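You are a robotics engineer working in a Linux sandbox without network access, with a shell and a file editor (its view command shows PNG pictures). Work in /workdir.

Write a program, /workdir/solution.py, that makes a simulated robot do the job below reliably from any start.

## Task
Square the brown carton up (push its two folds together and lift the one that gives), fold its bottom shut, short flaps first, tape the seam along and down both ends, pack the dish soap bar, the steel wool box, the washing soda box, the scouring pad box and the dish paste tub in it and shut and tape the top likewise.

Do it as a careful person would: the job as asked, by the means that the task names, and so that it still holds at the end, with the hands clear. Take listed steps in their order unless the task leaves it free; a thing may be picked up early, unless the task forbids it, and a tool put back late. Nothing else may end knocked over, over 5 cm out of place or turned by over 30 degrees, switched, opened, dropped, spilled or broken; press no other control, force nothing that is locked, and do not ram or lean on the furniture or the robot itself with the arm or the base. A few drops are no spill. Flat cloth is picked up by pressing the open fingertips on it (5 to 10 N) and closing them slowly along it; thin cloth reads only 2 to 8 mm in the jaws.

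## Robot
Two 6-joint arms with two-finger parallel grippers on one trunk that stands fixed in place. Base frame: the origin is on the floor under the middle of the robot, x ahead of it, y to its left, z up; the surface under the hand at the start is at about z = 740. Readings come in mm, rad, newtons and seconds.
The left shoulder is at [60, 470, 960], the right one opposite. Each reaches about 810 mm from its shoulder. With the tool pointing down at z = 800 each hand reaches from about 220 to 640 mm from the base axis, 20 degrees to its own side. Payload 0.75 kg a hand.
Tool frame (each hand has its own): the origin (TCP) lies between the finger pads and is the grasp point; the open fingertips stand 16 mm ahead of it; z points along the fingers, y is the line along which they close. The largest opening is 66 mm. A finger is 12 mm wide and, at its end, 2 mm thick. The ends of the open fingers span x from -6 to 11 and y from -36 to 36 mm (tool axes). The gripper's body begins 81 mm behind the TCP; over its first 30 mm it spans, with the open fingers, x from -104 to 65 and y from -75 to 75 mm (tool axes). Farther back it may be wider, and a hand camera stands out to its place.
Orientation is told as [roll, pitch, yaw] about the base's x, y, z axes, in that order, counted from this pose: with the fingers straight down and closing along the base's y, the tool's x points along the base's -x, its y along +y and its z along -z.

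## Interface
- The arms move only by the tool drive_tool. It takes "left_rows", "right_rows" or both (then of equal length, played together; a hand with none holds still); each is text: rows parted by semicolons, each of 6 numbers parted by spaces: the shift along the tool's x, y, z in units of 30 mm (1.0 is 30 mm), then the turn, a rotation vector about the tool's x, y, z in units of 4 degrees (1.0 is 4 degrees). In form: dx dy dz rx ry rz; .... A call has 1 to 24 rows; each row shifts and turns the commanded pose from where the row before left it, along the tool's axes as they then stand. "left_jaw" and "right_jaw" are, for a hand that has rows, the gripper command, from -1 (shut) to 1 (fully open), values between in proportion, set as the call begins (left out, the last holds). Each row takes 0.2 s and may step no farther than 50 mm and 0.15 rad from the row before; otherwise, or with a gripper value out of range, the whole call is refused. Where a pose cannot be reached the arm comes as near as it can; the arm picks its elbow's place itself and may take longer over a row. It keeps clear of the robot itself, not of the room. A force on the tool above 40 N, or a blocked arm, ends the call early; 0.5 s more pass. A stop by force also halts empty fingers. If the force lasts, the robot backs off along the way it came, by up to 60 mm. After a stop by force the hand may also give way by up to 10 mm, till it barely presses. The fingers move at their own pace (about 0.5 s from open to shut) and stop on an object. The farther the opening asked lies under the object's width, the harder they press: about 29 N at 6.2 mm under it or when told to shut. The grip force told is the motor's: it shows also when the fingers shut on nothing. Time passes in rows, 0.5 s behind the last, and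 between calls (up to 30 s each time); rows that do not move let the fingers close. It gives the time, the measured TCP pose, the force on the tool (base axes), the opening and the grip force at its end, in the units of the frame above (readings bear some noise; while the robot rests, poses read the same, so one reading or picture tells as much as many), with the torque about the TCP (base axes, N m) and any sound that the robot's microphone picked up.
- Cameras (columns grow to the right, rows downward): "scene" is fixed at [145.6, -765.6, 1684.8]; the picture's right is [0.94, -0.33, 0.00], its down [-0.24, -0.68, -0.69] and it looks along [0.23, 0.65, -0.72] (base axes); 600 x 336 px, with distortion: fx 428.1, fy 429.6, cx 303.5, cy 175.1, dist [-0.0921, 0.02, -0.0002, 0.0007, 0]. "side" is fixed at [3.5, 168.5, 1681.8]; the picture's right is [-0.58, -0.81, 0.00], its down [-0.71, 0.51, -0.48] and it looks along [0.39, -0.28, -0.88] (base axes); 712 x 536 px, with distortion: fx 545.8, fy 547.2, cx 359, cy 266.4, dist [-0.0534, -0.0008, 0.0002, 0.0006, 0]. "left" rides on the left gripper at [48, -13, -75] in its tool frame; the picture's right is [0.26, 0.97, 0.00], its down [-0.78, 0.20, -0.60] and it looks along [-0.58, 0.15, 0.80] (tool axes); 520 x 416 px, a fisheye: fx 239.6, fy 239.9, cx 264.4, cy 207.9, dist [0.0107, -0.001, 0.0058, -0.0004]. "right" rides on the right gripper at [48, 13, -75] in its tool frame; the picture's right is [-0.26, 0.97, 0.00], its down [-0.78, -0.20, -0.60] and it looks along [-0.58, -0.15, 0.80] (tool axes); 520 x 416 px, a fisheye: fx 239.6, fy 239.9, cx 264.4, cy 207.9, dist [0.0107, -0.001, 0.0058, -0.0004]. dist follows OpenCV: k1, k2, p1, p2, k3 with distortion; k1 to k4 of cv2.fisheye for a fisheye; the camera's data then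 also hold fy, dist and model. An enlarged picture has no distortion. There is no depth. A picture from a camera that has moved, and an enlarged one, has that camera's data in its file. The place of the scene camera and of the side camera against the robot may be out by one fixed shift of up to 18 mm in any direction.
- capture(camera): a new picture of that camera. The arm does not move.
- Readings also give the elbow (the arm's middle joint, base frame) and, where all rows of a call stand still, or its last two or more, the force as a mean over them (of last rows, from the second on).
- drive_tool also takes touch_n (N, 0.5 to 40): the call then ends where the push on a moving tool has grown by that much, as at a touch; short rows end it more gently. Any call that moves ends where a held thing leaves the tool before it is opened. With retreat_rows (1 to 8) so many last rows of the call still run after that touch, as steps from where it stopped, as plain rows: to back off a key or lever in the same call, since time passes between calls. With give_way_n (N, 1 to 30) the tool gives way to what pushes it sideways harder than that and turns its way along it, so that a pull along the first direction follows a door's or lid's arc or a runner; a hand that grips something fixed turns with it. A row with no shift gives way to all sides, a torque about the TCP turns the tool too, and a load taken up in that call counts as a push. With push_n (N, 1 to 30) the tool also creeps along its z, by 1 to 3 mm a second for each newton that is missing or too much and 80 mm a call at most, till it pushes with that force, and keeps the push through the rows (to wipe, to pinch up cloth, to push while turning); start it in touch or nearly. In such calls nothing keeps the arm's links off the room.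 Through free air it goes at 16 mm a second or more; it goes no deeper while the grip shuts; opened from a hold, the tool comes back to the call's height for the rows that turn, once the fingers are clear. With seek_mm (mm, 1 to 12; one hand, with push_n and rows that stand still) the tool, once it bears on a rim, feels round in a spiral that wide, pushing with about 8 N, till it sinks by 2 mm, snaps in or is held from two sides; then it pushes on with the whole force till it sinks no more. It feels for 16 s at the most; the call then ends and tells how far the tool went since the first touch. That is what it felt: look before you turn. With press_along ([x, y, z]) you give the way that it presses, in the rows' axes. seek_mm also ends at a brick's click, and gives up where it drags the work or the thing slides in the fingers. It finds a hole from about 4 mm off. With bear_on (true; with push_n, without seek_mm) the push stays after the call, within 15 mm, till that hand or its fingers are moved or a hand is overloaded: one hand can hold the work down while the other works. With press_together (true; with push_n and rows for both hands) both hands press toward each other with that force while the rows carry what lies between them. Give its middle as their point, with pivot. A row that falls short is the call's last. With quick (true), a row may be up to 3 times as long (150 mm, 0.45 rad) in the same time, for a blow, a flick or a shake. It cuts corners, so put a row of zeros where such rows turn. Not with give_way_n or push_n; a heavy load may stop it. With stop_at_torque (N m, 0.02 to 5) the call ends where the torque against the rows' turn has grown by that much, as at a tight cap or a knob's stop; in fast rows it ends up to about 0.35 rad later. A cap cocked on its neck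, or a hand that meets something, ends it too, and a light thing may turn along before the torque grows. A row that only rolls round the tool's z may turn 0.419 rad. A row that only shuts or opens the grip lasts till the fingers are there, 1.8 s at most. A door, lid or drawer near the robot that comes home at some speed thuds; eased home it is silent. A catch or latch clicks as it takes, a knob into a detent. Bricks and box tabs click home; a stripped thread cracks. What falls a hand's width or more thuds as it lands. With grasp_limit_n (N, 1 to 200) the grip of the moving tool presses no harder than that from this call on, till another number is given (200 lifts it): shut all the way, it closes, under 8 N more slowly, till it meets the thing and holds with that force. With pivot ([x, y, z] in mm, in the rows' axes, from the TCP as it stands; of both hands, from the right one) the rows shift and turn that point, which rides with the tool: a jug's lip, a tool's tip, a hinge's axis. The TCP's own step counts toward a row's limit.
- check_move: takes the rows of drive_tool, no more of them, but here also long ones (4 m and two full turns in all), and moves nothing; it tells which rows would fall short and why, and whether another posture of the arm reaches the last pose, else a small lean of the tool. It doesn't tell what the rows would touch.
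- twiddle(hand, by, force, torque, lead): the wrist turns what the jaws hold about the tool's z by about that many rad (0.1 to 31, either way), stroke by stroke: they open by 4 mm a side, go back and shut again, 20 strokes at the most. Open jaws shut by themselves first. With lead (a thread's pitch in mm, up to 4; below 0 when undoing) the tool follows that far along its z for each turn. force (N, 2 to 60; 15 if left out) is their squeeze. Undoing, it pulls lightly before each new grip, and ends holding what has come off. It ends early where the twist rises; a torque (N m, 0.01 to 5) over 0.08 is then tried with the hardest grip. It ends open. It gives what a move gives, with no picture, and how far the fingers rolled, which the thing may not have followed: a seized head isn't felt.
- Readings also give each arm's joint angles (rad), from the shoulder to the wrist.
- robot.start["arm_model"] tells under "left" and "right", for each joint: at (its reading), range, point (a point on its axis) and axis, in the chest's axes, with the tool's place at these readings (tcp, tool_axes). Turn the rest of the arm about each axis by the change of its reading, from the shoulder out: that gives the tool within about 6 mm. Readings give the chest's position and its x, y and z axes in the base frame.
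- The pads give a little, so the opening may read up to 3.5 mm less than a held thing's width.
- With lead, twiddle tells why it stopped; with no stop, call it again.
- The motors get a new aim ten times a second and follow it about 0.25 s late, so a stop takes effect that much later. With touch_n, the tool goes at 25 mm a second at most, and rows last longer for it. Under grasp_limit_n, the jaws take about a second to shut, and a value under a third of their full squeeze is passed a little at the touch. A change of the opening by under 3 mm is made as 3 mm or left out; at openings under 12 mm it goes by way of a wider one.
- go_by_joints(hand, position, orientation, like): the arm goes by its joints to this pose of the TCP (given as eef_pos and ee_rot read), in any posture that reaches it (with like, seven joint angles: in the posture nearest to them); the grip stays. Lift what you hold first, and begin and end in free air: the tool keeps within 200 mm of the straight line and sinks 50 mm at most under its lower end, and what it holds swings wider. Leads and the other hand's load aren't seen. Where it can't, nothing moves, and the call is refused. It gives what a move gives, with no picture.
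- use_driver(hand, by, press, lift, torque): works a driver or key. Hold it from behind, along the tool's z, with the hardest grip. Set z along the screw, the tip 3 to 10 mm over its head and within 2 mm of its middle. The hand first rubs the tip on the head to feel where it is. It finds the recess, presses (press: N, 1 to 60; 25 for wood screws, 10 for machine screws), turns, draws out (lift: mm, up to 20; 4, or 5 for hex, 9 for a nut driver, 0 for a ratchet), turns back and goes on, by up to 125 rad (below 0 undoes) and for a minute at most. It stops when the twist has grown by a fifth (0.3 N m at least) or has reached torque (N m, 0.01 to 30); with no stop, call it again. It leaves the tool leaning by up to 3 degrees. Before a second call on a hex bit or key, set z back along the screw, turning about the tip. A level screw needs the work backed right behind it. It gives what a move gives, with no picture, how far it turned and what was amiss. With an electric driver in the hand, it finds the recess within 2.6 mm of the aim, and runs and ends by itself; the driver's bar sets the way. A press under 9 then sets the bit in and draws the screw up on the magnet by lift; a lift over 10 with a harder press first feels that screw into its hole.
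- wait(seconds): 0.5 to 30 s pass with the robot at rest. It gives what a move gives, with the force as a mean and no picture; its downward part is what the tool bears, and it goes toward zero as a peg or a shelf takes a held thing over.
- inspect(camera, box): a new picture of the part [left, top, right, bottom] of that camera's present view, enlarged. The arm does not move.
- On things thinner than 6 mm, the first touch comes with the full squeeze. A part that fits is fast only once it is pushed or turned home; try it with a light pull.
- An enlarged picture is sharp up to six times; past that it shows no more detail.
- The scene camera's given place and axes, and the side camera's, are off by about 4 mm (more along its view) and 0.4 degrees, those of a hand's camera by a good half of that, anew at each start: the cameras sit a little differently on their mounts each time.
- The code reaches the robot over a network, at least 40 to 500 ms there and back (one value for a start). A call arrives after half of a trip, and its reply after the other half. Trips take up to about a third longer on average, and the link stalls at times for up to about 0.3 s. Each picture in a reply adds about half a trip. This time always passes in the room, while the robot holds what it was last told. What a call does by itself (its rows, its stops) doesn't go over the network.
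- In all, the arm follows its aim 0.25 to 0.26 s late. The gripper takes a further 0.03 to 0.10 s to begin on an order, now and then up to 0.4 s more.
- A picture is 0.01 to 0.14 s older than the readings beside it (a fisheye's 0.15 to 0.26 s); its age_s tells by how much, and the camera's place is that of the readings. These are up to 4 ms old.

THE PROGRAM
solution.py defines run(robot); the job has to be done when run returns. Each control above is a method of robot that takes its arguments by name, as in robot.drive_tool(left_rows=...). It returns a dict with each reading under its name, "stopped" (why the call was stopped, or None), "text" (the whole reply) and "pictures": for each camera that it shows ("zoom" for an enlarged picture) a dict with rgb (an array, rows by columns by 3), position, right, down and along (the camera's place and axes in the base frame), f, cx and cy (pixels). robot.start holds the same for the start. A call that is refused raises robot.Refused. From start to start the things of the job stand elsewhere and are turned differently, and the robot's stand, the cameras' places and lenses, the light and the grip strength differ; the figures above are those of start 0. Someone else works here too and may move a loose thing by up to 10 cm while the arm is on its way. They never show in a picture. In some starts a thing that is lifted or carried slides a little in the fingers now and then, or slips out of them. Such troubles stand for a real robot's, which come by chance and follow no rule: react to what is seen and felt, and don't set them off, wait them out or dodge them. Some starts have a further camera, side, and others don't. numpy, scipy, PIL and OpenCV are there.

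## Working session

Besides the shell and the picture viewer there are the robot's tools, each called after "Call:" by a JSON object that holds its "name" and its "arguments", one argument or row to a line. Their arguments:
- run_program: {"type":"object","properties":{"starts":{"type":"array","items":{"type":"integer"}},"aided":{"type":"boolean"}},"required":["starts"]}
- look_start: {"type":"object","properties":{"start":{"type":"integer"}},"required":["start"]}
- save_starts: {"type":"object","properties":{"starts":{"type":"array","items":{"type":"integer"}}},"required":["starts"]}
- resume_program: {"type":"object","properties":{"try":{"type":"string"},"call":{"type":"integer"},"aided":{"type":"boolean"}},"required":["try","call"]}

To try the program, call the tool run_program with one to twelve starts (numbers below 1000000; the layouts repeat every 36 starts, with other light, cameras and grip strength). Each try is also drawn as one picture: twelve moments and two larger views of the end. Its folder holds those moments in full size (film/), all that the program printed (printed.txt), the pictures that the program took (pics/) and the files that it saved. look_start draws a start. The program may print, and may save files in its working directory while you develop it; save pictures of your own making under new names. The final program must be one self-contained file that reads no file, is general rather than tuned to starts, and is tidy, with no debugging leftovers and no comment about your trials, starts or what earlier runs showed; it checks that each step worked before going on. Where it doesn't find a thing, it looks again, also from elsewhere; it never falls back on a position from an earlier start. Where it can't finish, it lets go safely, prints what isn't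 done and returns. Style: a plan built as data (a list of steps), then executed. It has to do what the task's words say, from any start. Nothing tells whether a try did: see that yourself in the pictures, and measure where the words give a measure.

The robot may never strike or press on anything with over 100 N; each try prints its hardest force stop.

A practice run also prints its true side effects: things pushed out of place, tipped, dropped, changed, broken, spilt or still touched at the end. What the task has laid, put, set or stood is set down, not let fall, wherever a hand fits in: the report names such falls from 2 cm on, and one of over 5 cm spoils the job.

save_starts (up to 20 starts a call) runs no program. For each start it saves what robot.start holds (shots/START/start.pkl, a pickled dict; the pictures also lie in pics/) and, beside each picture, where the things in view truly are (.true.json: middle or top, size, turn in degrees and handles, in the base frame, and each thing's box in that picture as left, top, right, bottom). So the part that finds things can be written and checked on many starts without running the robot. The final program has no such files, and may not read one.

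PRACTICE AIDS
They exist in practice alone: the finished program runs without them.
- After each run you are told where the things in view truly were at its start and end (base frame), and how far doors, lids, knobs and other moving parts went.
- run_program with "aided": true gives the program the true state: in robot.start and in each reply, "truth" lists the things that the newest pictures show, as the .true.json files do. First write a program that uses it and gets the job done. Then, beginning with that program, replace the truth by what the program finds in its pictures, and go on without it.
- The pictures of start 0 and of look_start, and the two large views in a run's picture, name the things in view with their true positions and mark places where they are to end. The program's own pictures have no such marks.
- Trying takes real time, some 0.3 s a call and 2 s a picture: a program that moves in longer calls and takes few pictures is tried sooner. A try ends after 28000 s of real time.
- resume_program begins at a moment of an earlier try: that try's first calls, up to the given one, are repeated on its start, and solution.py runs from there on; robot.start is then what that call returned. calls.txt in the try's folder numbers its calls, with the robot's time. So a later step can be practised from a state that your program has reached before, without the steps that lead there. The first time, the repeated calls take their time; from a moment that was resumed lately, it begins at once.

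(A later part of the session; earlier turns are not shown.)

```bash
cd /workdir && cat src/n_gun.py; cat lg.py; ls runs/072_start447 | head -30
```

```text
# ---------------------------------------------------------------- the tape gun

END_GRIP, MID_GRIP = -165, -113                        # places along the handle
READY_YAW = 62
HANGING_DIP = {ON_FLAPS: 36, ON_BOTTOM: 41}            # the steeper the fingers cross the handle, the firmer they hold it


def on_handle(gun, s, dip, lift=0):
    return way(gun.at(s, HANDLE_SIDE, 768 + lift), pointing(gun.yaw, dip))


def see_gun(job, guess, hand="right"):
    job.gun = job.eyes.gun(guess, hand, job.hinge + 110 if job.hinge else 860)


def drag(rig, hand, touch, slide, newtons):
    """Press a fingertip on a thing's top and slide the thing over the table."""
    arm = rig.arms[hand]
    for turned in (25, 15, 0):
        R = on_edge(bearing(touch - arm.shoulder) + turned, 46)
        if all(arm.reaches(way(place, R), 578) for place in (touch, touch + slide)):
            break
    back = 110 * Z - 60 * unit(at_height(R[:, 2], 0))
    rig.go(hand, way(touch + back, R), way(touch + 25 * Z, R), jaw=0)
    rig.settle(hand)
    rig.go(hand, way(touch + 3 * Z, R), way(touch - 2 * Z, R, -newtons * Z), step=6, hold=1)
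    rig.go(hand, way(touch - 2 * Z + slide, R, newtons * (0.5 * unit(slide) - Z)), step=6, hold=1)
    rig.go(hand, way(touch + slide + 20 * Z, R), way(touch + slide + back, R), step=20)


def handle_distance(job, gun):
    return np.hypot(*(gun.at(HANDLE_END, HANDLE_SIDE, 0) - job.rig.arms["right"].shoulder)[:2])


def nearer(gun):
    """The gun a little nearer to the right arm, without coming into the carton's room."""
    return Spot(gun.centre - 4 * (heading(READY_YAW) if gun.centre[0] > 600 else Y), gun.yaw)


def draw_gun_nearer(job):
    """Where the right hand cannot get round the handle, the left drags the gun by a fingertip over its weight."""
    shoulder, reach = at_height(job.rig.arms["left"].shoulder, 797), 731
    for _ in range(4):
        goal = job.gun
        while handle_distance(job, goal) > 700:
            goal = nearer(goal)
        start, end = (gun.at(-22, -11, 797) - shoulder for gun in (job.gun, goal))
        touch, beyond = capped(start, reach), np.linalg.norm(start) - reach
        if handle_distance(job, job.gun) < 728 or beyond > 45:
            return
        slide = -(beyond + 8) * unit(start) if beyond > 8 else capped(end, reach) - touch
        job.rig.park("right")
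        drag(job.rig, "left", shoulder + touch, slide, 7)
        job.note("dragged", at=job.gun.at(-60, 0, 780))
        see_gun(job, Spot(job.gun.centre + slide, job.gun.yaw), "left")
        job.rig.park("left")


def swing_handle(job, yaw):
    """Hook a finger round the end of the handle and swing the gun about its roll."""
    rig, gun, side = job.rig, job.gun, np.sign(job.gun.yaw - yaw)

    def hooked(angle, slack=0, lift=0):
        corner = Spot(gun.centre, angle).at(HANDLE_END, HANDLE_SIDE - 10 * side, 772 + lift)
        for ease in np.linspace(0, 1, 11):
            azimuth, dip = min(angle, 62) - 24 * ease, 48 - 16 * ease
            if side < 0:
                azimuth = min(angle, 70) - 20 * ease
            waypoint = way(corner + 12 * heading(azimuth if side > 0 else angle) + side * (31 - slack) * heading(azimuth + 90),
                           pointing(azimuth, dip))
            if rig.arms["right"].reaches(waypoint, 572 + 16 * ease):
                break
        return waypoint

    rig.go("right", shifted(hooked(gun.yaw, 10), vec(-60, -50, 95)), hooked(gun.yaw, 10, 35), jaw=66)
    rig.settle("right")
    rig.go("right", hooked(gun.yaw, 10), step=10)
    rig.go("right", *[hooked(angle) for angle in np.linspace(gun.yaw, yaw, 6)], step=8, hold=1)
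    job.note("swung", at=gun.at(-60, 0, 780))
    rig.go("right", hooked(yaw, 15), shifted(hooked(yaw, 15), vec(-10, -10, 35)), shifted(hooked(yaw, 15), vec(-60, -50, 95)), step=20)
    see_gun(job, Spot(gun.centre, yaw))


def take_handle(job, s, dip):
    rig, gun = job.rig, job.gun
    rig.go("right", shifted(on_handle(gun, s, dip), 130 * Z - 50 * gun.along), on_handle(gun, s, dip, 35), jaw=56)
    rig.settle("right")
    rig.go("right", on_handle(gun, s, dip), step=10)
    rig.settle("right")
    rig.grip("right", 0, grasp_limit_n=200)
    job.note("gripped", at=gun.at(-60, 0, 780))
    require_handle(job)


def require_handle(job):
    require(15 < job.rig.opening("right") < 30, "the handle of the tape gun is not in the fingers")


def let_handle_go(job):
    p, R, _ = job.rig.aim("right")
    job.rig.go("right", (p, R, NO_PUSH), jaw=56, hold=2)
    job.held = job.put_down = None
    job.rig.go("right", (p + 45 * Z - 15 * R[:, 2], R, NO_PUSH), (p + 120 * Z - 60 * R[:, 2], R, NO_PUSH), step=20)


def handle_dip(job, gun, s):
    """The steepest dip at which the right hand reaches that place on the handle, if any."""
    return next((dip for dip in range(48, 35, -2) if job.rig.arms["right"].reaches(on_handle(gun, s, dip), 580)), None)


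def slide_gun(job, goal):
    """Take the gun by the end of its handle and slide it over the table."""
    start = job.gun
    take_handle(job, END_GRIP, handle_dip(job, start, END_GRIP))
    stages = [start.toward(goal, share) for share in np.linspace(0.25, 1, 4)]
    job.rig.go("right", *[on_handle(gun, END_GRIP, handle_dip(job, gun, END_GRIP) or 36, 2) for gun in stages],
               step=8, spin=3, hold=1)
    let_handle_go(job)
    see_gun(job, goal)


def can_lift(job, gun, stretch):
    return gun.yaw < READY_YAW + 10 and job.rig.arms["right"].stretch(*on_handle(gun, MID_GRIP, 47)[:2]) < stretch


def ready_place(job):
    gun = Spot(job.gun.centre, min(job.gun.yaw, READY_YAW))
    while not can_lift(job, gun, 526):
        gun = nearer(gun)
    return gun


def lay_gun_ready(job):
    """Bring the gun to lie so that the right hand can lift it by the middle of its handle."""
    for _ in range(6):
        if can_lift(job, job.gun, 542):
            return
        if job.gun.yaw < READY_YAW + 10 and handle_dip(job, job.gun, END_GRIP):
            slide_gun(job, ready_place(job))
        else:
            swing_handle(job, min(READY_YAW, job.gun.yaw - 8))
    raise Trouble("the tape gun does not come within reach")


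def make_gun_ready(job):
    see_gun(job, job.gun)
    draw_gun_nearer(job)
    lay_gun_ready(job)
    job.rig.park()


def take_gun(job):
    """Lift the gun by its handle and let it swing plumb between the fingers."""
    rig = job.rig
    see_gun(job, job.gun)
    lay_gun_ready(job)
    take_handle(job, MID_GRIP, 47)
    gun, hanging = job.gun, job.lane().at(215, -90, 1075)
    pivot = gun.local(rig.tip("right", TIP - 3 * Z))
    lift = [way(gun.at(MID_GRIP - back, HANDLE_SIDE, z), pointing(gun.yaw, dip), carried * Z)
            for back, z, dip, carried in ((0, 768, 47, 0), (12, 790, 47, 3), (45, 880, 46, 3), (85, 1000, 42, 5), (105, 1050, 38, 5))]

    def lower_again():
        rig.go("right", *[stage for stage in lift[::-1] if stage[0][2] < rig.pose("right")[0][2] + 10], step=8, spin=3, hold=1)
        let_handle_go(job)

    job.put_down = lower_again
    rig.go("right", *lift[1:], step=10, spin=3, hold=1)
    require(rig.lag("right")[2] > -40, "the tape gun does not come up")
    rig.go("right", way(hanging, pointing(job.box.yaw - 90, HANGING_DIP[job.hinge]), 5 * Z), step=10, spin=3, hold=3)
    rig.grip("right", 0, grasp_limit_n=14)
    hold_lid(job, 72)
    rig.grip("right", 0, grasp_limit_n=200)
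    rig.arms["right"].trim = np.zeros(6)
    down = unit(rig.pose("right")[1].T @ -Z * [1, 0, 1])
    axes = np.c_[down, Y, np.cross(down, Y)]
    job.held, job.put_down = (TIP - 3 * Z - axes @ vec(pivot[0], HANDLE_SIDE, pivot[2]), axes), lambda: break_off_taping(job)
    require_handle(job)
    job.held = job.eyes.held_gun(*job.held)
    job.note("plumb", at=hanging - 100 * Z)
    require(lid_is_held(job), "the long flaps are not held down")


def roller(job):
    """Where on the lane, and how high above the lid's hinges, the roller is if the gun has not given in the fingers."""
    (p, R), (origin, axes) = job.rig.pose("right"), job.held
    return job.lane().local(p + R @ (origin + axes @ ROLLER)) - job.hinge * Z


def rolling(job, s, z, lean, forward=0, up=0, t=0):
    """A waypoint with the held gun's roller on the lane, the handle leaning forward and the roller pushing so."""
    lane, (origin, axes) = job.lane(), job.held
    along = -Z * cos(lean) - lane.along * sin(lean)
    R = np.c_[along, np.cross(lane.across, along), lane.across] @ axes.T
    p, R, push = way(lane.at(s, t, job.hinge + z), R, forward * lane.along + (up + 1) * Z, origin + axes @ ROLLER)
    return p, R, push + wrench(R, origin + axes @ GUN_WEIGHT_AT, 5 * Z)


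def tape_seam(job):
    """Roll the gun up the near end wall, along the seam and down the far end wall, and tear the tape off."""
    rig, aside = job.rig, np.zeros(3)

    def roll(*stages, step=5):
        """Keeps the roller to the seam, and tells how many rips of unrolling tape were heard."""
        rig.sounds = ""
        rig.go("right", *[shifted(rolling(job, *stage), aside) for stage in stages], step=step, spin=3, hold=2)
        aside[:] = capped(aside - 0.6 * roller(job)[1] * job.lane().across, 15)
        job.note("roll %d %d" % stages[-1][:2], at=job.lane().at(stages[-1][0], 0, job.hinge + 50), size=400)
        require_handle(job)
        return rig.sounds.count("rip")

    def hover(*stages):
        roll(*stages, step=9)
        aside[:] = 0
        rig.settle("right")

    def up_near_wall():
        """The handle is pried against the fingers to press the roller on the wall."""
        rips = 0
        for pry, enough in ((28, 2), (38, 1), (48, 1)):
            hover((-136, -15, 12), (-133, -66, 6))
            pressed = [(pry - 116, z, lean - pry / 4, 6, 2, -pry / 6) for z, lean in ((-57, 11), (-45, 12), (-34, 15), (-10, 24))]
            rips += roll((-120, -63, 6), *pressed[:2], step=6) + roll(*pressed[2:])
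            if rips >= enough:
                return

    def along_top(rips, *stages):
        """Press the roller on the lid and run it through the places, each with its lean."""
        for more in (0, 2, 4):
            if more:
                roll(*[(s, 24, lean) for s, lean in stages[::-1]], step=8)
            if roll(*[(s, 12 - 2 * more, lean, 2, -np.interp(lean, [25, 42], [10, 7]) - more) for s, lean in stages], step=6) >= rips:
                return
        raise Trouble("no tape comes off the roll")

    def down_far_wall():
        """The gun lies nearly level and pushes the roller on the wall by its length."""
        hover((134, 10, 62), (136, -12, 82))
        roll((120, -12, 82), (106, -14, 82, -7), step=7)
        z = -14
        for _ in range(3):
            if roller(job)[2] > -46:
                z -= min(roller(job)[2] + 54, 45)
                roll((106, z, 82, -7, -2))

    rig.go("right", rolling(job, 150, 35, 15, t=-70), rolling(job, -40, 35, 18, t=-60), rolling(job, -142, 25, 18), step=15, spin=3)
    up_near_wall()
    roll((-123, -4, 22), (-120, 24, 22), (-95, 26, 21), step=7)
    aside[:] = 0
    rig.settle("right")
    along_top(1, (-93, 21), (-45, 11))
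    rig.go("left", on_lid(job, 55, -9, 18), on_lid(job, 45, 48, 18), on_lid(job, 45, 50, 2, 8), step=10, hold=1)
    along_top(2, (-45, 11), (-20, 12), (35, 26))
    along_top(1, (35, 26), (85, 40), (100, 44))
    down_far_wall()
    roll((150, -50, 55), (215, -20, 20), step=8)
    job.flaps = SHUT
    rig.go("left", on_lid(job, 45, 50, 20), on_lid(job, 20, 110, 90), step=20)
    rig.park("left")


def break_off_taping(job):
    """Bring the gun clear of the carton from wherever the taping stopped, and lay it down."""
    s, t, _ = roller(job)
    if s < 160:
        job.rig.go("right", rolling(job, 1.2 * s, 35, np.interp(s, [0, 120], [15, 45]), t=t), rolling(job, 200, 35, 18, t=-60), step=10, spin=3)
    lay_gun_down(job)


def lay_gun_down(job):
    """Stand the gun on its roller and let it lean over till it lies where it was taken."""
    rig, gun = job.rig, job.gun
    if not job.held:
        return
    origin, axes = job.held
    length = np.linalg.norm((origin + axes @ ROLLER - TIP) * [1, 0, 1])
    hang = np.degrees(np.arctan2(axes[2, 0], axes[0, 0]))

    def lowering(ahead, height, dip, carried):
        return way(gun.at(MID_GRIP + ahead, HANDLE_SIDE, height), pointing(gun.yaw, dip), carried * Z)

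    def propped(tilt):
        return TABLE + 10 + length * cos(tilt) + 25 * sin(tilt)

    def let_it_lie():
        rig.go("right", lowering(0, 850, 28, 3), lowering(0, 800, 42, 3), lowering(0, 768, 47, 1), step=7, spin=3, hold=2)
        let_handle_go(job)

    rig.go("right", lowering(-20, TABLE + length + 70, hang, 5), lowering(35, TABLE + length + 45, hang - 22, 5), step=12, spin=3)
    rig.go("right", lowering(45, propped(24), hang - 20, 4), step=6, spin=3, hold=1)
    job.put_down = let_it_lie
    rig.go("right", lowering(0, propped(42), 10, 3), step=6, spin=3, hold=1)
    let_it_lie()
    see_gun(job, gun)


def check_tape(job):
    job.see_box(job.box, SHUT, (50, 89, 50, 89))
    views = job.eyes.from_aside(HANDS) + job.eyes.look("right", job.box.at(-60, 0, job.hinge), ((-45, 48, 280),), job.hinge + 60)
    job.rig.park()
    left, seam, right = job.eyes.tape_on(views, job.box, job.hinge)
    require(seam > 0.75 and min(left, right) > 0.6, "the tape has gaps")


def put_gun_back(job):
    """Slide the lying gun back to where it was found, and swing its handle back as far as the hand reaches."""
    home = job.gun_home
    yaw = next((yaw for yaw in home.yaw - np.arange(3, 16) if handle_distance(job, Spot(home.centre, yaw)) < 735), home.yaw - 16)
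    see_gun(job, job.gun)
    for _ in range(5):
        gun, back = job.gun, Spot(home.centre, job.gun.yaw)
        if gun.near(Spot(home.centre, yaw), 26, 8):
            break
        if gun.near(back, 22, 90):
            swing_handle(job, yaw)
        elif gun.yaw < READY_YAW + 10 and handle_dip(job, gun, END_GRIP):
            slide_gun(job, next(goal for goal in (gun.toward(back, share) for share in np.linspace(1, 0, 21))
                                if handle_dip(job, goal, END_GRIP)))
        else:
            swing_handle(job, min(READY_YAW, gun.yaw - 8))
    job.rig.park()
    require(job.gun.near(home, 40, 25), "the tape gun is not back in its place")
"""python3 lg.py 071_start20 21 23 [-e] : compact log of steps a..b"""
import sys,re
run,a,b=sys.argv[1],int(sys.argv[2]),int(sys.argv[3]); step=None; L=open(f'/workdir/runs/{run}/log.txt').read().split('\n'); out=[]; cur=[]
for l in L:
    m=re.match(r'== (\d+) ',l); cur.append(l)
    if m:
        step=int(m[1])
        if a<=step<=b: out+=cur
        cur=[]
if step is None or a<=step+1<=b: out+=cur
for l in out:
    if not l.strip() or ('IKWARN' in l and '-k' not in sys.argv) or ('eyes' in l and '-e' not in sys.argv) or ('rigid' in l and '-r' not in sys.argv) or l.startswith(('  File','    ')) and 'rigid' not in l: continue
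    l=re.sub(r'-?\d+\.\d*',lambda m:str(round(float(m[0]))) if 'eyes' not in l or abs(float(m[0]))>1.1 else m[0],l); l=re.sub(r'\[ +','[',l); l=re.sub(r' +\]',']',l); l=re.sub(r' +',' ',l)
    l=re.sub(r'\(the readings.*','',l).replace('the force on the tool passed its limit','force').replace('heard: ','')
    if '-a' not in sys.argv: l=re.sub(r' [LRFK]b=(89|90)| Lw=8[5-9]| [LR]t=(89|90)','',l); l=re.sub(r' (soap|wool|soda|pad|paste)\[[^]]*\] y\S+ t\S+','',l)
    print(l[:210])
044_n_dragged.png
067_n_taken.png
074_n_set_down.png
089_n_taken.png
096_n_set_down.png
109_n_taken.png
115_n_set_down.png
135_n_squeezed.png
140_n_up.png
161_n_pinched.png
176_n_over.png
190_n_swung.png
202_n_gripped.png
220_n_turned.png
227_n_right_folded.png
237_n_left_folded.png
241_n_held.png
254_n_gripped.png
263_n_plumb.png
267_n_roll_-133_-66.png
272_n_roll_-88_-45.png
274_n_roll_-88_-10.png
276_n_roll_-95_26.png
279_n_roll_-45_12.png
283_n_roll_35_12.png
286_n_roll_100_12.png
289_n_roll_136_-12.png
293_n_roll_106_-14.png
295_n_roll_106_-53.png
298_n_roll_215_-20.png
```

```bash
cd /workdir && ls runs/072_start447 | tail -25; cat runs/072_start447/printed.txt | head; cat devtail.py; python3 lg.py 072_start447 2 2 -a | head -60
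```

```text
state_181.pkl
state_208.pkl
state_243.pkl
state_263.pkl
state_300.pkl
state_309.pkl
state_317.pkl
state_341.pkl
state_358.pkl
state_37.pkl
state_381.pkl
state_403.pkl
state_429.pkl
state_454.pkl
state_47.pkl
state_486.pkl
state_505.pkl
state_525.pkl
state_528.pkl
state_561.pkl
state_582.pkl
state_620.pkl
state_629.pkl
state_637.pkl
state_664.pkl
undone: []


# ================================================================ DEV TAIL
import pickle, json, glob, traceback
np.set_printoptions(precision=1, suppress=True, linewidth=200)
import sys; sys.path.insert(0, '/workdir')
import builtins
def print(*a, loud=False, **k):
    with open('log.txt', 'a') as f: builtins.print(*a, file=f, **k)
    if loud: builtins.print(*a, **k)
CAL20 = {'left': np.radians([-.9, .5, -.5, 2.2, -.3, -3.4]), 'right': np.radians([.3, .1, 0, -.5, -.3, .2])}
_call = Rig.call
def call(s, name, **k):
    try:
        r = _call(s, name, **k)
    except s.robot.Refused as e:
        print('  REFUSED', name, e); raise
    s.n = getattr(s, 'n', 0) + 1
    if r.get('truth'): s.truth = r['truth']; TRUTHS.append((s.n, r['truth']))
    ex = [l for l in r['text'].split('\n') if not l.startswith(('t:', 'left_', 'right_', 'chest', 'left joints', 'right joints', 'truth', 'stops so far')) and 'of its own' not in l and l != 'taken' and l.strip()]
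    if ex: print(f'  [{s.n}]', ' | '.join(ex)[:400])
    return r
Rig.call = call
_play = Rig.play
def play(s, rows, jaws, options):
    for h, rs in rows.items():
        a = s.arms[h]; Q = np.array([a.aim_q] + [r[1] for r in rs]); far = max(a.stretch(*r[0][:2]) for r in rs); room = min(a.room(q) for q in Q[1:]); m = abs(Q[1:, 4]).min(); dq = abs(np.diff(Q, axis=0)).max()
        near = min(np.hypot(*(r[0][0] - a.hand * r[0][1][:, 2] - a.shoulder)[:2]) for r in rs)
        if near < 200 or far > 585 or room < 0.03 or m < 0.15 or dq > 0.45: print(f'  IKWARN #{getattr(s,"n",0)+1} {h} near {near:.0f} far {far:.0f} room {room:.2f} q4 {m:.2f} dq {dq:.2f}', np.round(min(Q[1:], key=a.room), 2).tolist())
    return _play(s, rows, jaws, options)
Rig.play = play
def _proj(c, P):
    import lib; return lib.project(c, P)
def zoomat(rig, cam, P, size, name=None):
    cam = cam if cam in rig.cams else 'scene'
    c = rig.cams[cam]; uv = _proj(c, np.array([P]))[0]; d = (np.array(P) - c['position']) @ c['along']; H, W = c['rgb'].shape[:2]
    w = min(W, max(size * c['f'] / d, W / 6)); h = w * H / W; x = np.clip(uv[0] - w / 2, 0, W - w); y = np.clip(uv[1] - h / 2, 0, H - h)
    r = rig.call('inspect', camera=cam, box=[int(v) for v in (x, y, x + w, y + h)]); cv2.imwrite(f'{rig.n:03d}_{name or cam}.png', r['pictures']['zoom']['rgb'][:, :, ::-1])
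    return {t['name'].replace('brown carton ', ''): t for t in r.get('truth') or []}
def angles_of(T):
    nm = lambda n: ''.join({'left': 'L', 'right': 'R', 'front': 'F', 'back': 'K', 'top': 't', 'bottom': 'b', 'wall': 'w', 'flap': ''}.get(w, '?') for w in n.split())
    return ' '.join(f"{nm(n)}={t['now']:.0f}" for n, t in sorted(T.items(), key=lambda x: x[0].split()[-2:][0] * ('flap' in x[0]) + x[0]) if 'now' in t and (abs(t['now']) > 2.5) and not ('wall' in n and (n != 'left wall' or 86 < t['now'] < 92)))
def true_box(T):
    c = lambda n: np.array(T[n]['centre']) if n in T else None
    F, K, L, R = c('brown carton'), c('back wall'), c('left wall'), c('right wall')
    if L is not None and R is not None: mid = (L + R) / 2
    elif F is not None and K is not None: mid = (F + K) / 2
    else: return None
    yaw = T['brown carton']['yaw'] if 'brown carton' in T else bearing(L - R)
    return mid, (yaw - 45) % 180 + 45
def goods_of(T, b):
    out = []
    for g in GOODS:
        if g.name in T and b:
            t = T[g.name]; l = Spot(b[0], b[1]).local(np.array(t['centre']))
            if abs(l[0]) < 130 and abs(l[1]) < 100: out.append(f"{g.name.split()[1]}{np.int32(l.round())} y{wrap(t['yaw'] - b[1] - 90, 180):.0f} t{t.get('tilt')}")
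    return out
def note(job, tag, size=560, at=None, cam=None):
    rig = job.rig
    if not job.box or not NOTES or getattr(job, 'step', 99) < NOTEFROM: return
    T = zoomat(rig, cam or DEVCAM, job.box.at(0, 0, 850) if at is None else at, size, 'n_' + tag.replace(' ', '_')); b = true_box(T); tl = T.get('brown carton', {}).get('tilt')
    print(f'#{rig.n} {tag}:', *[f"{h[0]}{rig.tip(h)} d{rig.pose(h)[0]-rig.aim(h)[0]} F{rig.force(h).round()} w{rig.opening(h):.0f}" for h in HANDS if np.linalg.norm(rig.aim(h)[0] - PARKED[h][0]) > 1], angles_of(T), *([f'box{b[0]} {b[1]:.0f}' + (f' tilt{tl}' if tl not in (90, None) else '')] if b else []), *(goods_of(T, b) if 13 < getattr(job, 'step', 0) < 23 else []))
    if job.held and tag.startswith('roll '):
        lane = job.lane(); L = lambda v: np.array([v @ lane.along, v @ lane.across, v[2]]); p, R = rig.pose('right'); o, A = job.held; u = R @ A[:, 0]
        print(f'      rigid{lane.local(p+R@(o+A@ROLLER))-job.hinge*Z} lean {np.degrees(np.arctan2(-u@lane.along,-u[2])):.0f} F{L(rig.force("right"))} M{L(np.array(rig.now["right_moment"]))*100} w{rig.opening("right")*10:.0f}')
    return T
Job.note = note
def eyenote(s, tag, views, *facts):
    print(f'   eyes #{s.rig.n} {tag}:', *[np.round(f, 2).tolist() for f in facts])
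    if SAVE:
        for v in views:
            if not hasattr(v, 'saved'): v.saved = len(VIEWS); VIEWS.append(dict(hand=v.arm.name, angles=v.angles, pic=v.lens, table=v.table, errors=v.arm.errors))
        FINDS.append((tag, s.rig.n, [v.saved for v in views], facts)); pickle.dump(dict(views=VIEWS, finds=FINDS, truth=TRUTHS, start=s.rig.begin), open('seen.pkl', 'wb'))
Eyes.note = eyenote
VIEWS, FINDS, TRUTHS, SAVE = [], [], [], True
def dump(job, index):
    rig = job.rig
    pickle.dump(dict(index=index, job={k: v for k, v in job.__dict__.items() if k not in ('rig', 'eyes', 'put_down')}, rig={k: v for k, v in rig.__dict__.items() if k not in ('robot',)},
                     eyes={k: v for k, v in job.eyes.__dict__.items() if k != 'rig'}), open(f'state_{rig.n}.pkl', 'wb'))
class _U(pickle.Unpickler):
    def find_class(s, m, n): return globals()[n] if n in globals() and isinstance(globals()[n], type) and not m.startswith('numpy') else super().find_class(m, n)
import types
_m = types.ModuleType('devsol'); sys.modules['devsol'] = _m
for _n, _c in list(globals().items()):
    if isinstance(_c, type) and _c.__module__ == Rig.__module__ and _c is not Rig: _c.__module__ = 'devsol'; setattr(_m, _n, _c)
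def run(robot):
    first = 0
    if RESUME:
        st = _U(open(RESUME, 'rb')).load(); first = st['index']
        job = Job.__new__(Job); job.rig = Rig.__new__(Rig); job.eyes = Eyes.__new__(Eyes)
        job.__dict__.update(st['job']); job.rig.__dict__.update(st['rig']); job.eyes.__dict__.update(st['eyes']); job.rig.robot = robot; job.put_down = None; job.packed = [g for g in GOODS if g.name in [k.name for k in job.packed]]; job.eyes.rig = job.rig
        job.goods = {next(g for g in GOODS if g.name == k.name): v for k, v in job.goods.items()}
        if 'left_eef_pos' in robot.start: job.rig.now = robot.start
    else:
        job = Job(robot); job.rig.n = 0; job.rig.cams = dict(robot.start['pictures']); job.rig.begin = {k: v for k, v in robot.start.items() if k != 'pictures'}
    if FIRST is not None: first = FIRST
    if EXTRA: return exec(open(EXTRA).read(), dict(globals(), job=job, rig=job.rig))
    def wrapped(index, step):
        def action(job, *arguments):
            job.step = index
            try:
                step.action(job, *arguments)
            except Trouble as e:
                print('TROUBLE in', index, step.label, ':', e, f'call {job.rig.n} t={job.rig.now["t"]:.0f}'); job.note('trouble'); raise
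            except Exception:
                print('TROUBLE', traceback.format_exc(), loud=True); raise
            dump(job, index + 1); print(f'== {index} {step.label} done at call {job.rig.n} t={job.rig.now["t"]:.0f}')
        return Step(step.label, action, *step.arguments, back=min(step.back, index - first), needed=step.needed)
    undone = carry_out(job, [wrapped(i, step) for i, step in enumerate(PLAN) if first <= i <= UNTIL])
    print('undone:', [step.label for step in undone][:3], loud=True)
#67 taken: r[577 -107 769] d[-1 0 0] F[-3 -2 4] w45 
#74 set down: r[652 -278 771] d[2 3 4] F[-1 -1 3] w45 
#89 taken: r[497 -91 765] d[-2 -1 -2] F[6 4 0] w44 
#96 set down: r[660 -355 768] d[1 4 2] F[3 1 1] w44 box[454 109 746] 99
#109 taken: r[392 -92 770] d[0 0 0] F[-3 -2 3] w49 
#115 set down: r[642 -426 771] d[-1 0 3] F[2 0 2] w49 
== 2 clear the work area done at call 118 t=231
```

```bash
cd /workdir && for s in 447 620 769 361 598; do echo == $s; python3 lg.py 072_start$s 15 15 -a | cut -c1-200 | head -24; done
```

```text
== 447
 [391] crack
#392 taken: r[653 -277 769] d[-1 0 0] F[-4 -2 3] w45 Rb=90 box[344 0 792] 180 soap[55 -10 762] y1 t0
#399 down: r[388 39 786] d[0 -2 0] F[1 2 3] w45 Kb=90 Fb=90 Lb=90 Rb=90 box[344 0 792] 180 pad[-54 -13 777] y3 t21 soap[55 -10 762] y1 t0
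#401 let go: r[388 38 784] d[0 -2 -2] F[1 1 2] w64 Kb=90 Fb=90 Lb=90 Rb=90 box[344 0 792] 180 pad[-59 -12 766] y5 t0 soap[55 -10 762] y1 t0
== 15 pack the scouring pad box at the right end done at call 403 t=786
== 620
#434 taken: r[684 -263 770] d[-1 1 1] F[10 4 0] w45 
 [435] crack
#442 down: r[391 46 792] d[1 4 6] F[1 5 5] w44 Kb=90 Fb=90 Lb=90 box[346 0 792] 179 pad[-56 -20 776] y5 t22 soap[58 -10 762] y2 t0
#444 let go: r[390 46 792] d[0 4 6] F[-1 -1 0] w64 Kb=90 Fb=90 Lb=90 Rb=90 box[346 0 792] 179 pad[-60 -22 766] y3 t0 soap[58 -10 762] y2 t0
== 15 pack the scouring pad box at the right end done at call 446 t=942
== 769
#616 taken: r[702 -266 771] d[2 1 2] F[13 3 0] w42 
#627 taken: r[705 -268 765] d[0 0 0] F[-6 -1 4] w42 
#640 taken: r[712 -274 763] d[3 0 2] F[4 1 3] w42 
#651 taken: r[710 -277 761] d[0 0 0] F[-12 -4 3] w42 
#664 taken: r[715 -278 766] d[4 0 4] F[7 2 -3] w42 
#679 taken: r[718 -282 764] d[3 0 3] F[3 1 0] w43 
TROUBLE in 15 pack the scouring pad box at the right end : the scouring pad box was not found or does not stay in the fingers call 681 t=1323
#682 trouble: r[672 -295 879] d[1 -1 0] F[12 3 -1] w66 
Could not pack the scouring pad box at the right end: the scouring pad box was not found or does not stay in the fingers
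undone: ['pack the scouring pad box at the right end', 'pack the washing soda box between them', 'pack the steel wool box on the scouring pads']
== 361
#413 taken: r[665 -271 769] d[0 1 0] F[-4 -2 2] w46 box[348 -4 792] 179 soap[57 -12 762] y2 t0
#423 down: r[399 41 791] d[5 0 5] F[1 2 4] w46 Kb=90 Fb=90 Lb=90 Rb=90 box[348 -4 792] 179 pad[-55 -17 785] y1 t22 soap[57 -12 762] y2 t0
#425 let go: r[400 40 791] d[6 -1 5] F[-2 -2 2] w64 Kb=90 Fb=90 Lb=90 box[348 -4 792] 179 pad[-61 -17 766] y3 t0 soap[57 -11 762] y2 t0
== 15 pack the scouring pad box at the right end done at call 427 t=767
== 598
#366 taken: r[660 -328 770] d[1 -2 1] F[6 1 0] w47 
#374 down: r[407 41 788] d[4 -1 1] F[2 2 2] w47 Kb=90 Fb=90 Lb=90 Rb=90 box[350 -2 792] 180 pad[-58 -16 778] y0 t22 soap[52 -13 762] y-7 t0
#376 let go: r[407 40 786] d[4 -2 0] F[-2 -1 2] w64 Kb=90 Fb=90 Lb=90 box[350 -2 792] 180 pad[-62 -15 766] y2 t0 soap[52 -13 762] y-7 t0
== 15 pack the scouring pad box at the right end done at call 378 t=718
```

```bash
cd /workdir; grep -n "GOODS\|Good(" src/d_shapes.py; grep -h "crack" runs/0[5-7]*/log.txt | wc -l; grep -l crack runs/0[5-7]*/log.txt
```

```text
89:SOAP = Good("dish soap bar", (80, 50, 30), (225, 228, 105), GREEN)
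90:WOOL = Good("steel wool box", (75, 50, 40), (90, 140, 215), WHITE)
91:SODA = Good("washing soda box", (70, 45, 36), (205, 85, 75), WHITE)
92:PADS = Good("scouring pad box", (80, 50, 38), WHITE, GREEN)
93:TUB = Good("dish paste tub", (57, 57, 38), ORANGE, ORANGE, is_round=True)
94:GOODS = (SODA, TUB, PADS, WOOL, SOAP)                  # the easiest to tell first
4
runs/071_start20/log.txt
runs/072_start447/log.txt
runs/072_start620/log.txt
runs/072_start769/log.txt
```

```bash
cd /workdir && grep -h "taken" runs/072*/log.txt | awk '{print $NF, $0}' | grep -o " w[0-9]*" | sort | uniq -c; for s in 361 430 447 492 514 545 598 620 657 704 749 769; do echo -n "$s: "; grep -h "taken" runs/072_start$s/log.txt | grep -o " w[0-9]* " | tr -d '\n'; echo; done; head -c 1500 runs/072_start447/calls.txt; ls runs/072_start447 | grep -v "png\|pkl"
```

```text
      7  w
      2  w0
     11  w42
      6  w43
     20  w44
      4  w45
      6  w46
      5  w47
      4  w48
     32  w49
      3  w50
      1  w52
      4  w55
      7  w56
     11  w66
361:  w48  w44  w49  w49  w49  w46  w44  w49  w56 
430:  w49  w44  w49  w49  w49  w48  w44  w49  w56 
447:  w45  w44  w49  w49  w45  w44  w49  w55 
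492:  w49  w45  w49  w49  w49  w46  w44  w49  w56 
514:  w50  w44  w49 
545:  w66  w47  w66  w44 
598:  w66  w47  w66  w44  w66  w49  w50  w47  w44  w49  w56 
620:  w46  w55  w44  w49  w49  w49  w45  w44  w49  w55 
657:  w66  w44  w66  w48  w66  w49  w49  w48  w44  w49  w56 
704:  w66  w46  w50  w46  w44  w49  w56 
749:  w66  w47  w66  w44  w52  w47  w44  w0  w49  w55 
769:  w0  w56  w46  w44  w49  w49  w49  w44  w43  w43  w43  w43  w43  w42  w42  w42  w42  w42  w42  w42  w42  w42  w42  w42  w43 
1 3.4 s drive_tool
2 3.5 s capture
3 3.9 s capture
4 6.2 s drive_tool
5 6.4 s capture
6 9.3 s drive_tool
7 9.5 s capture
8 13.1 s drive_tool
9 13.3 s capture
10 15.6 s drive_tool
11 15.8 s capture
12 18.5 s drive_tool
13 18.7 s capture
14 22.0 s drive_tool
15 22.2 s capture
16 24.8 s drive_tool
17 25.0 s capture
18 27.0 s drive_tool
19 27.2 s capture
20 30.1 s drive_tool
21 32.2 s drive_tool
22 32.4 s capture
23 36.3 s drive_tool
24 36.5 s capture
25 39.6 s drive_tool
26 39.8 s capture
27 42.1 s drive_tool
28 42.3 s capture
29 46.4 s drive_tool
30 46.6 s capture
31 49.9 s drive_tool
32 50.1 s capture
33 52.6 s drive_tool
34 52.8 s capture
35 54.9 s drive_tool
36 55.1 s capture
37 58.0 s drive_tool
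38 71.9 s drive_tool
39 76.0 s drive_tool
40 77.1 s drive_tool
41 79.2 s drive_tool
42 82.5 s drive_tool
43 84.8 s drive_tool
44 85.5 s inspect
45 88.9 s drive_tool
46 89.1 s capture
47 92.1 s drive_tool
48 94.2 s drive_tool
49 94.4 s capture
50 96.9 s drive_tool
51 97.1 s capture
52 100.2 s drive_tool
53 100.4 s capture
54 102.8 s drive_tool
55 103.1 s capture
56 126.8 s drive_tool
57 127.0 s capture
58 130.4 s drive_tool
59 130.8 s capture
60 133.0 s drive_tool
61 135.1 s drive_tool
62 136.2 s drive_tool
63 137.4 s drive_tool
64 138.5 s drive_tool
65 140.0 s drive_tool
66 141.6 s drive_tool
67 141.8 s inspect
68 144.4 s drive_tool
69 150.1 s drive_tool
70 151.2 s drive_tool
71 152.3 s drive_tool
72 153.4 s drive_tool
73 155.5 s drive_tool
74 155.7 s inspect
75 157.4 s drive_tool
7calls.txt
film
log.txt
pics
printed.txt
solution.py
```

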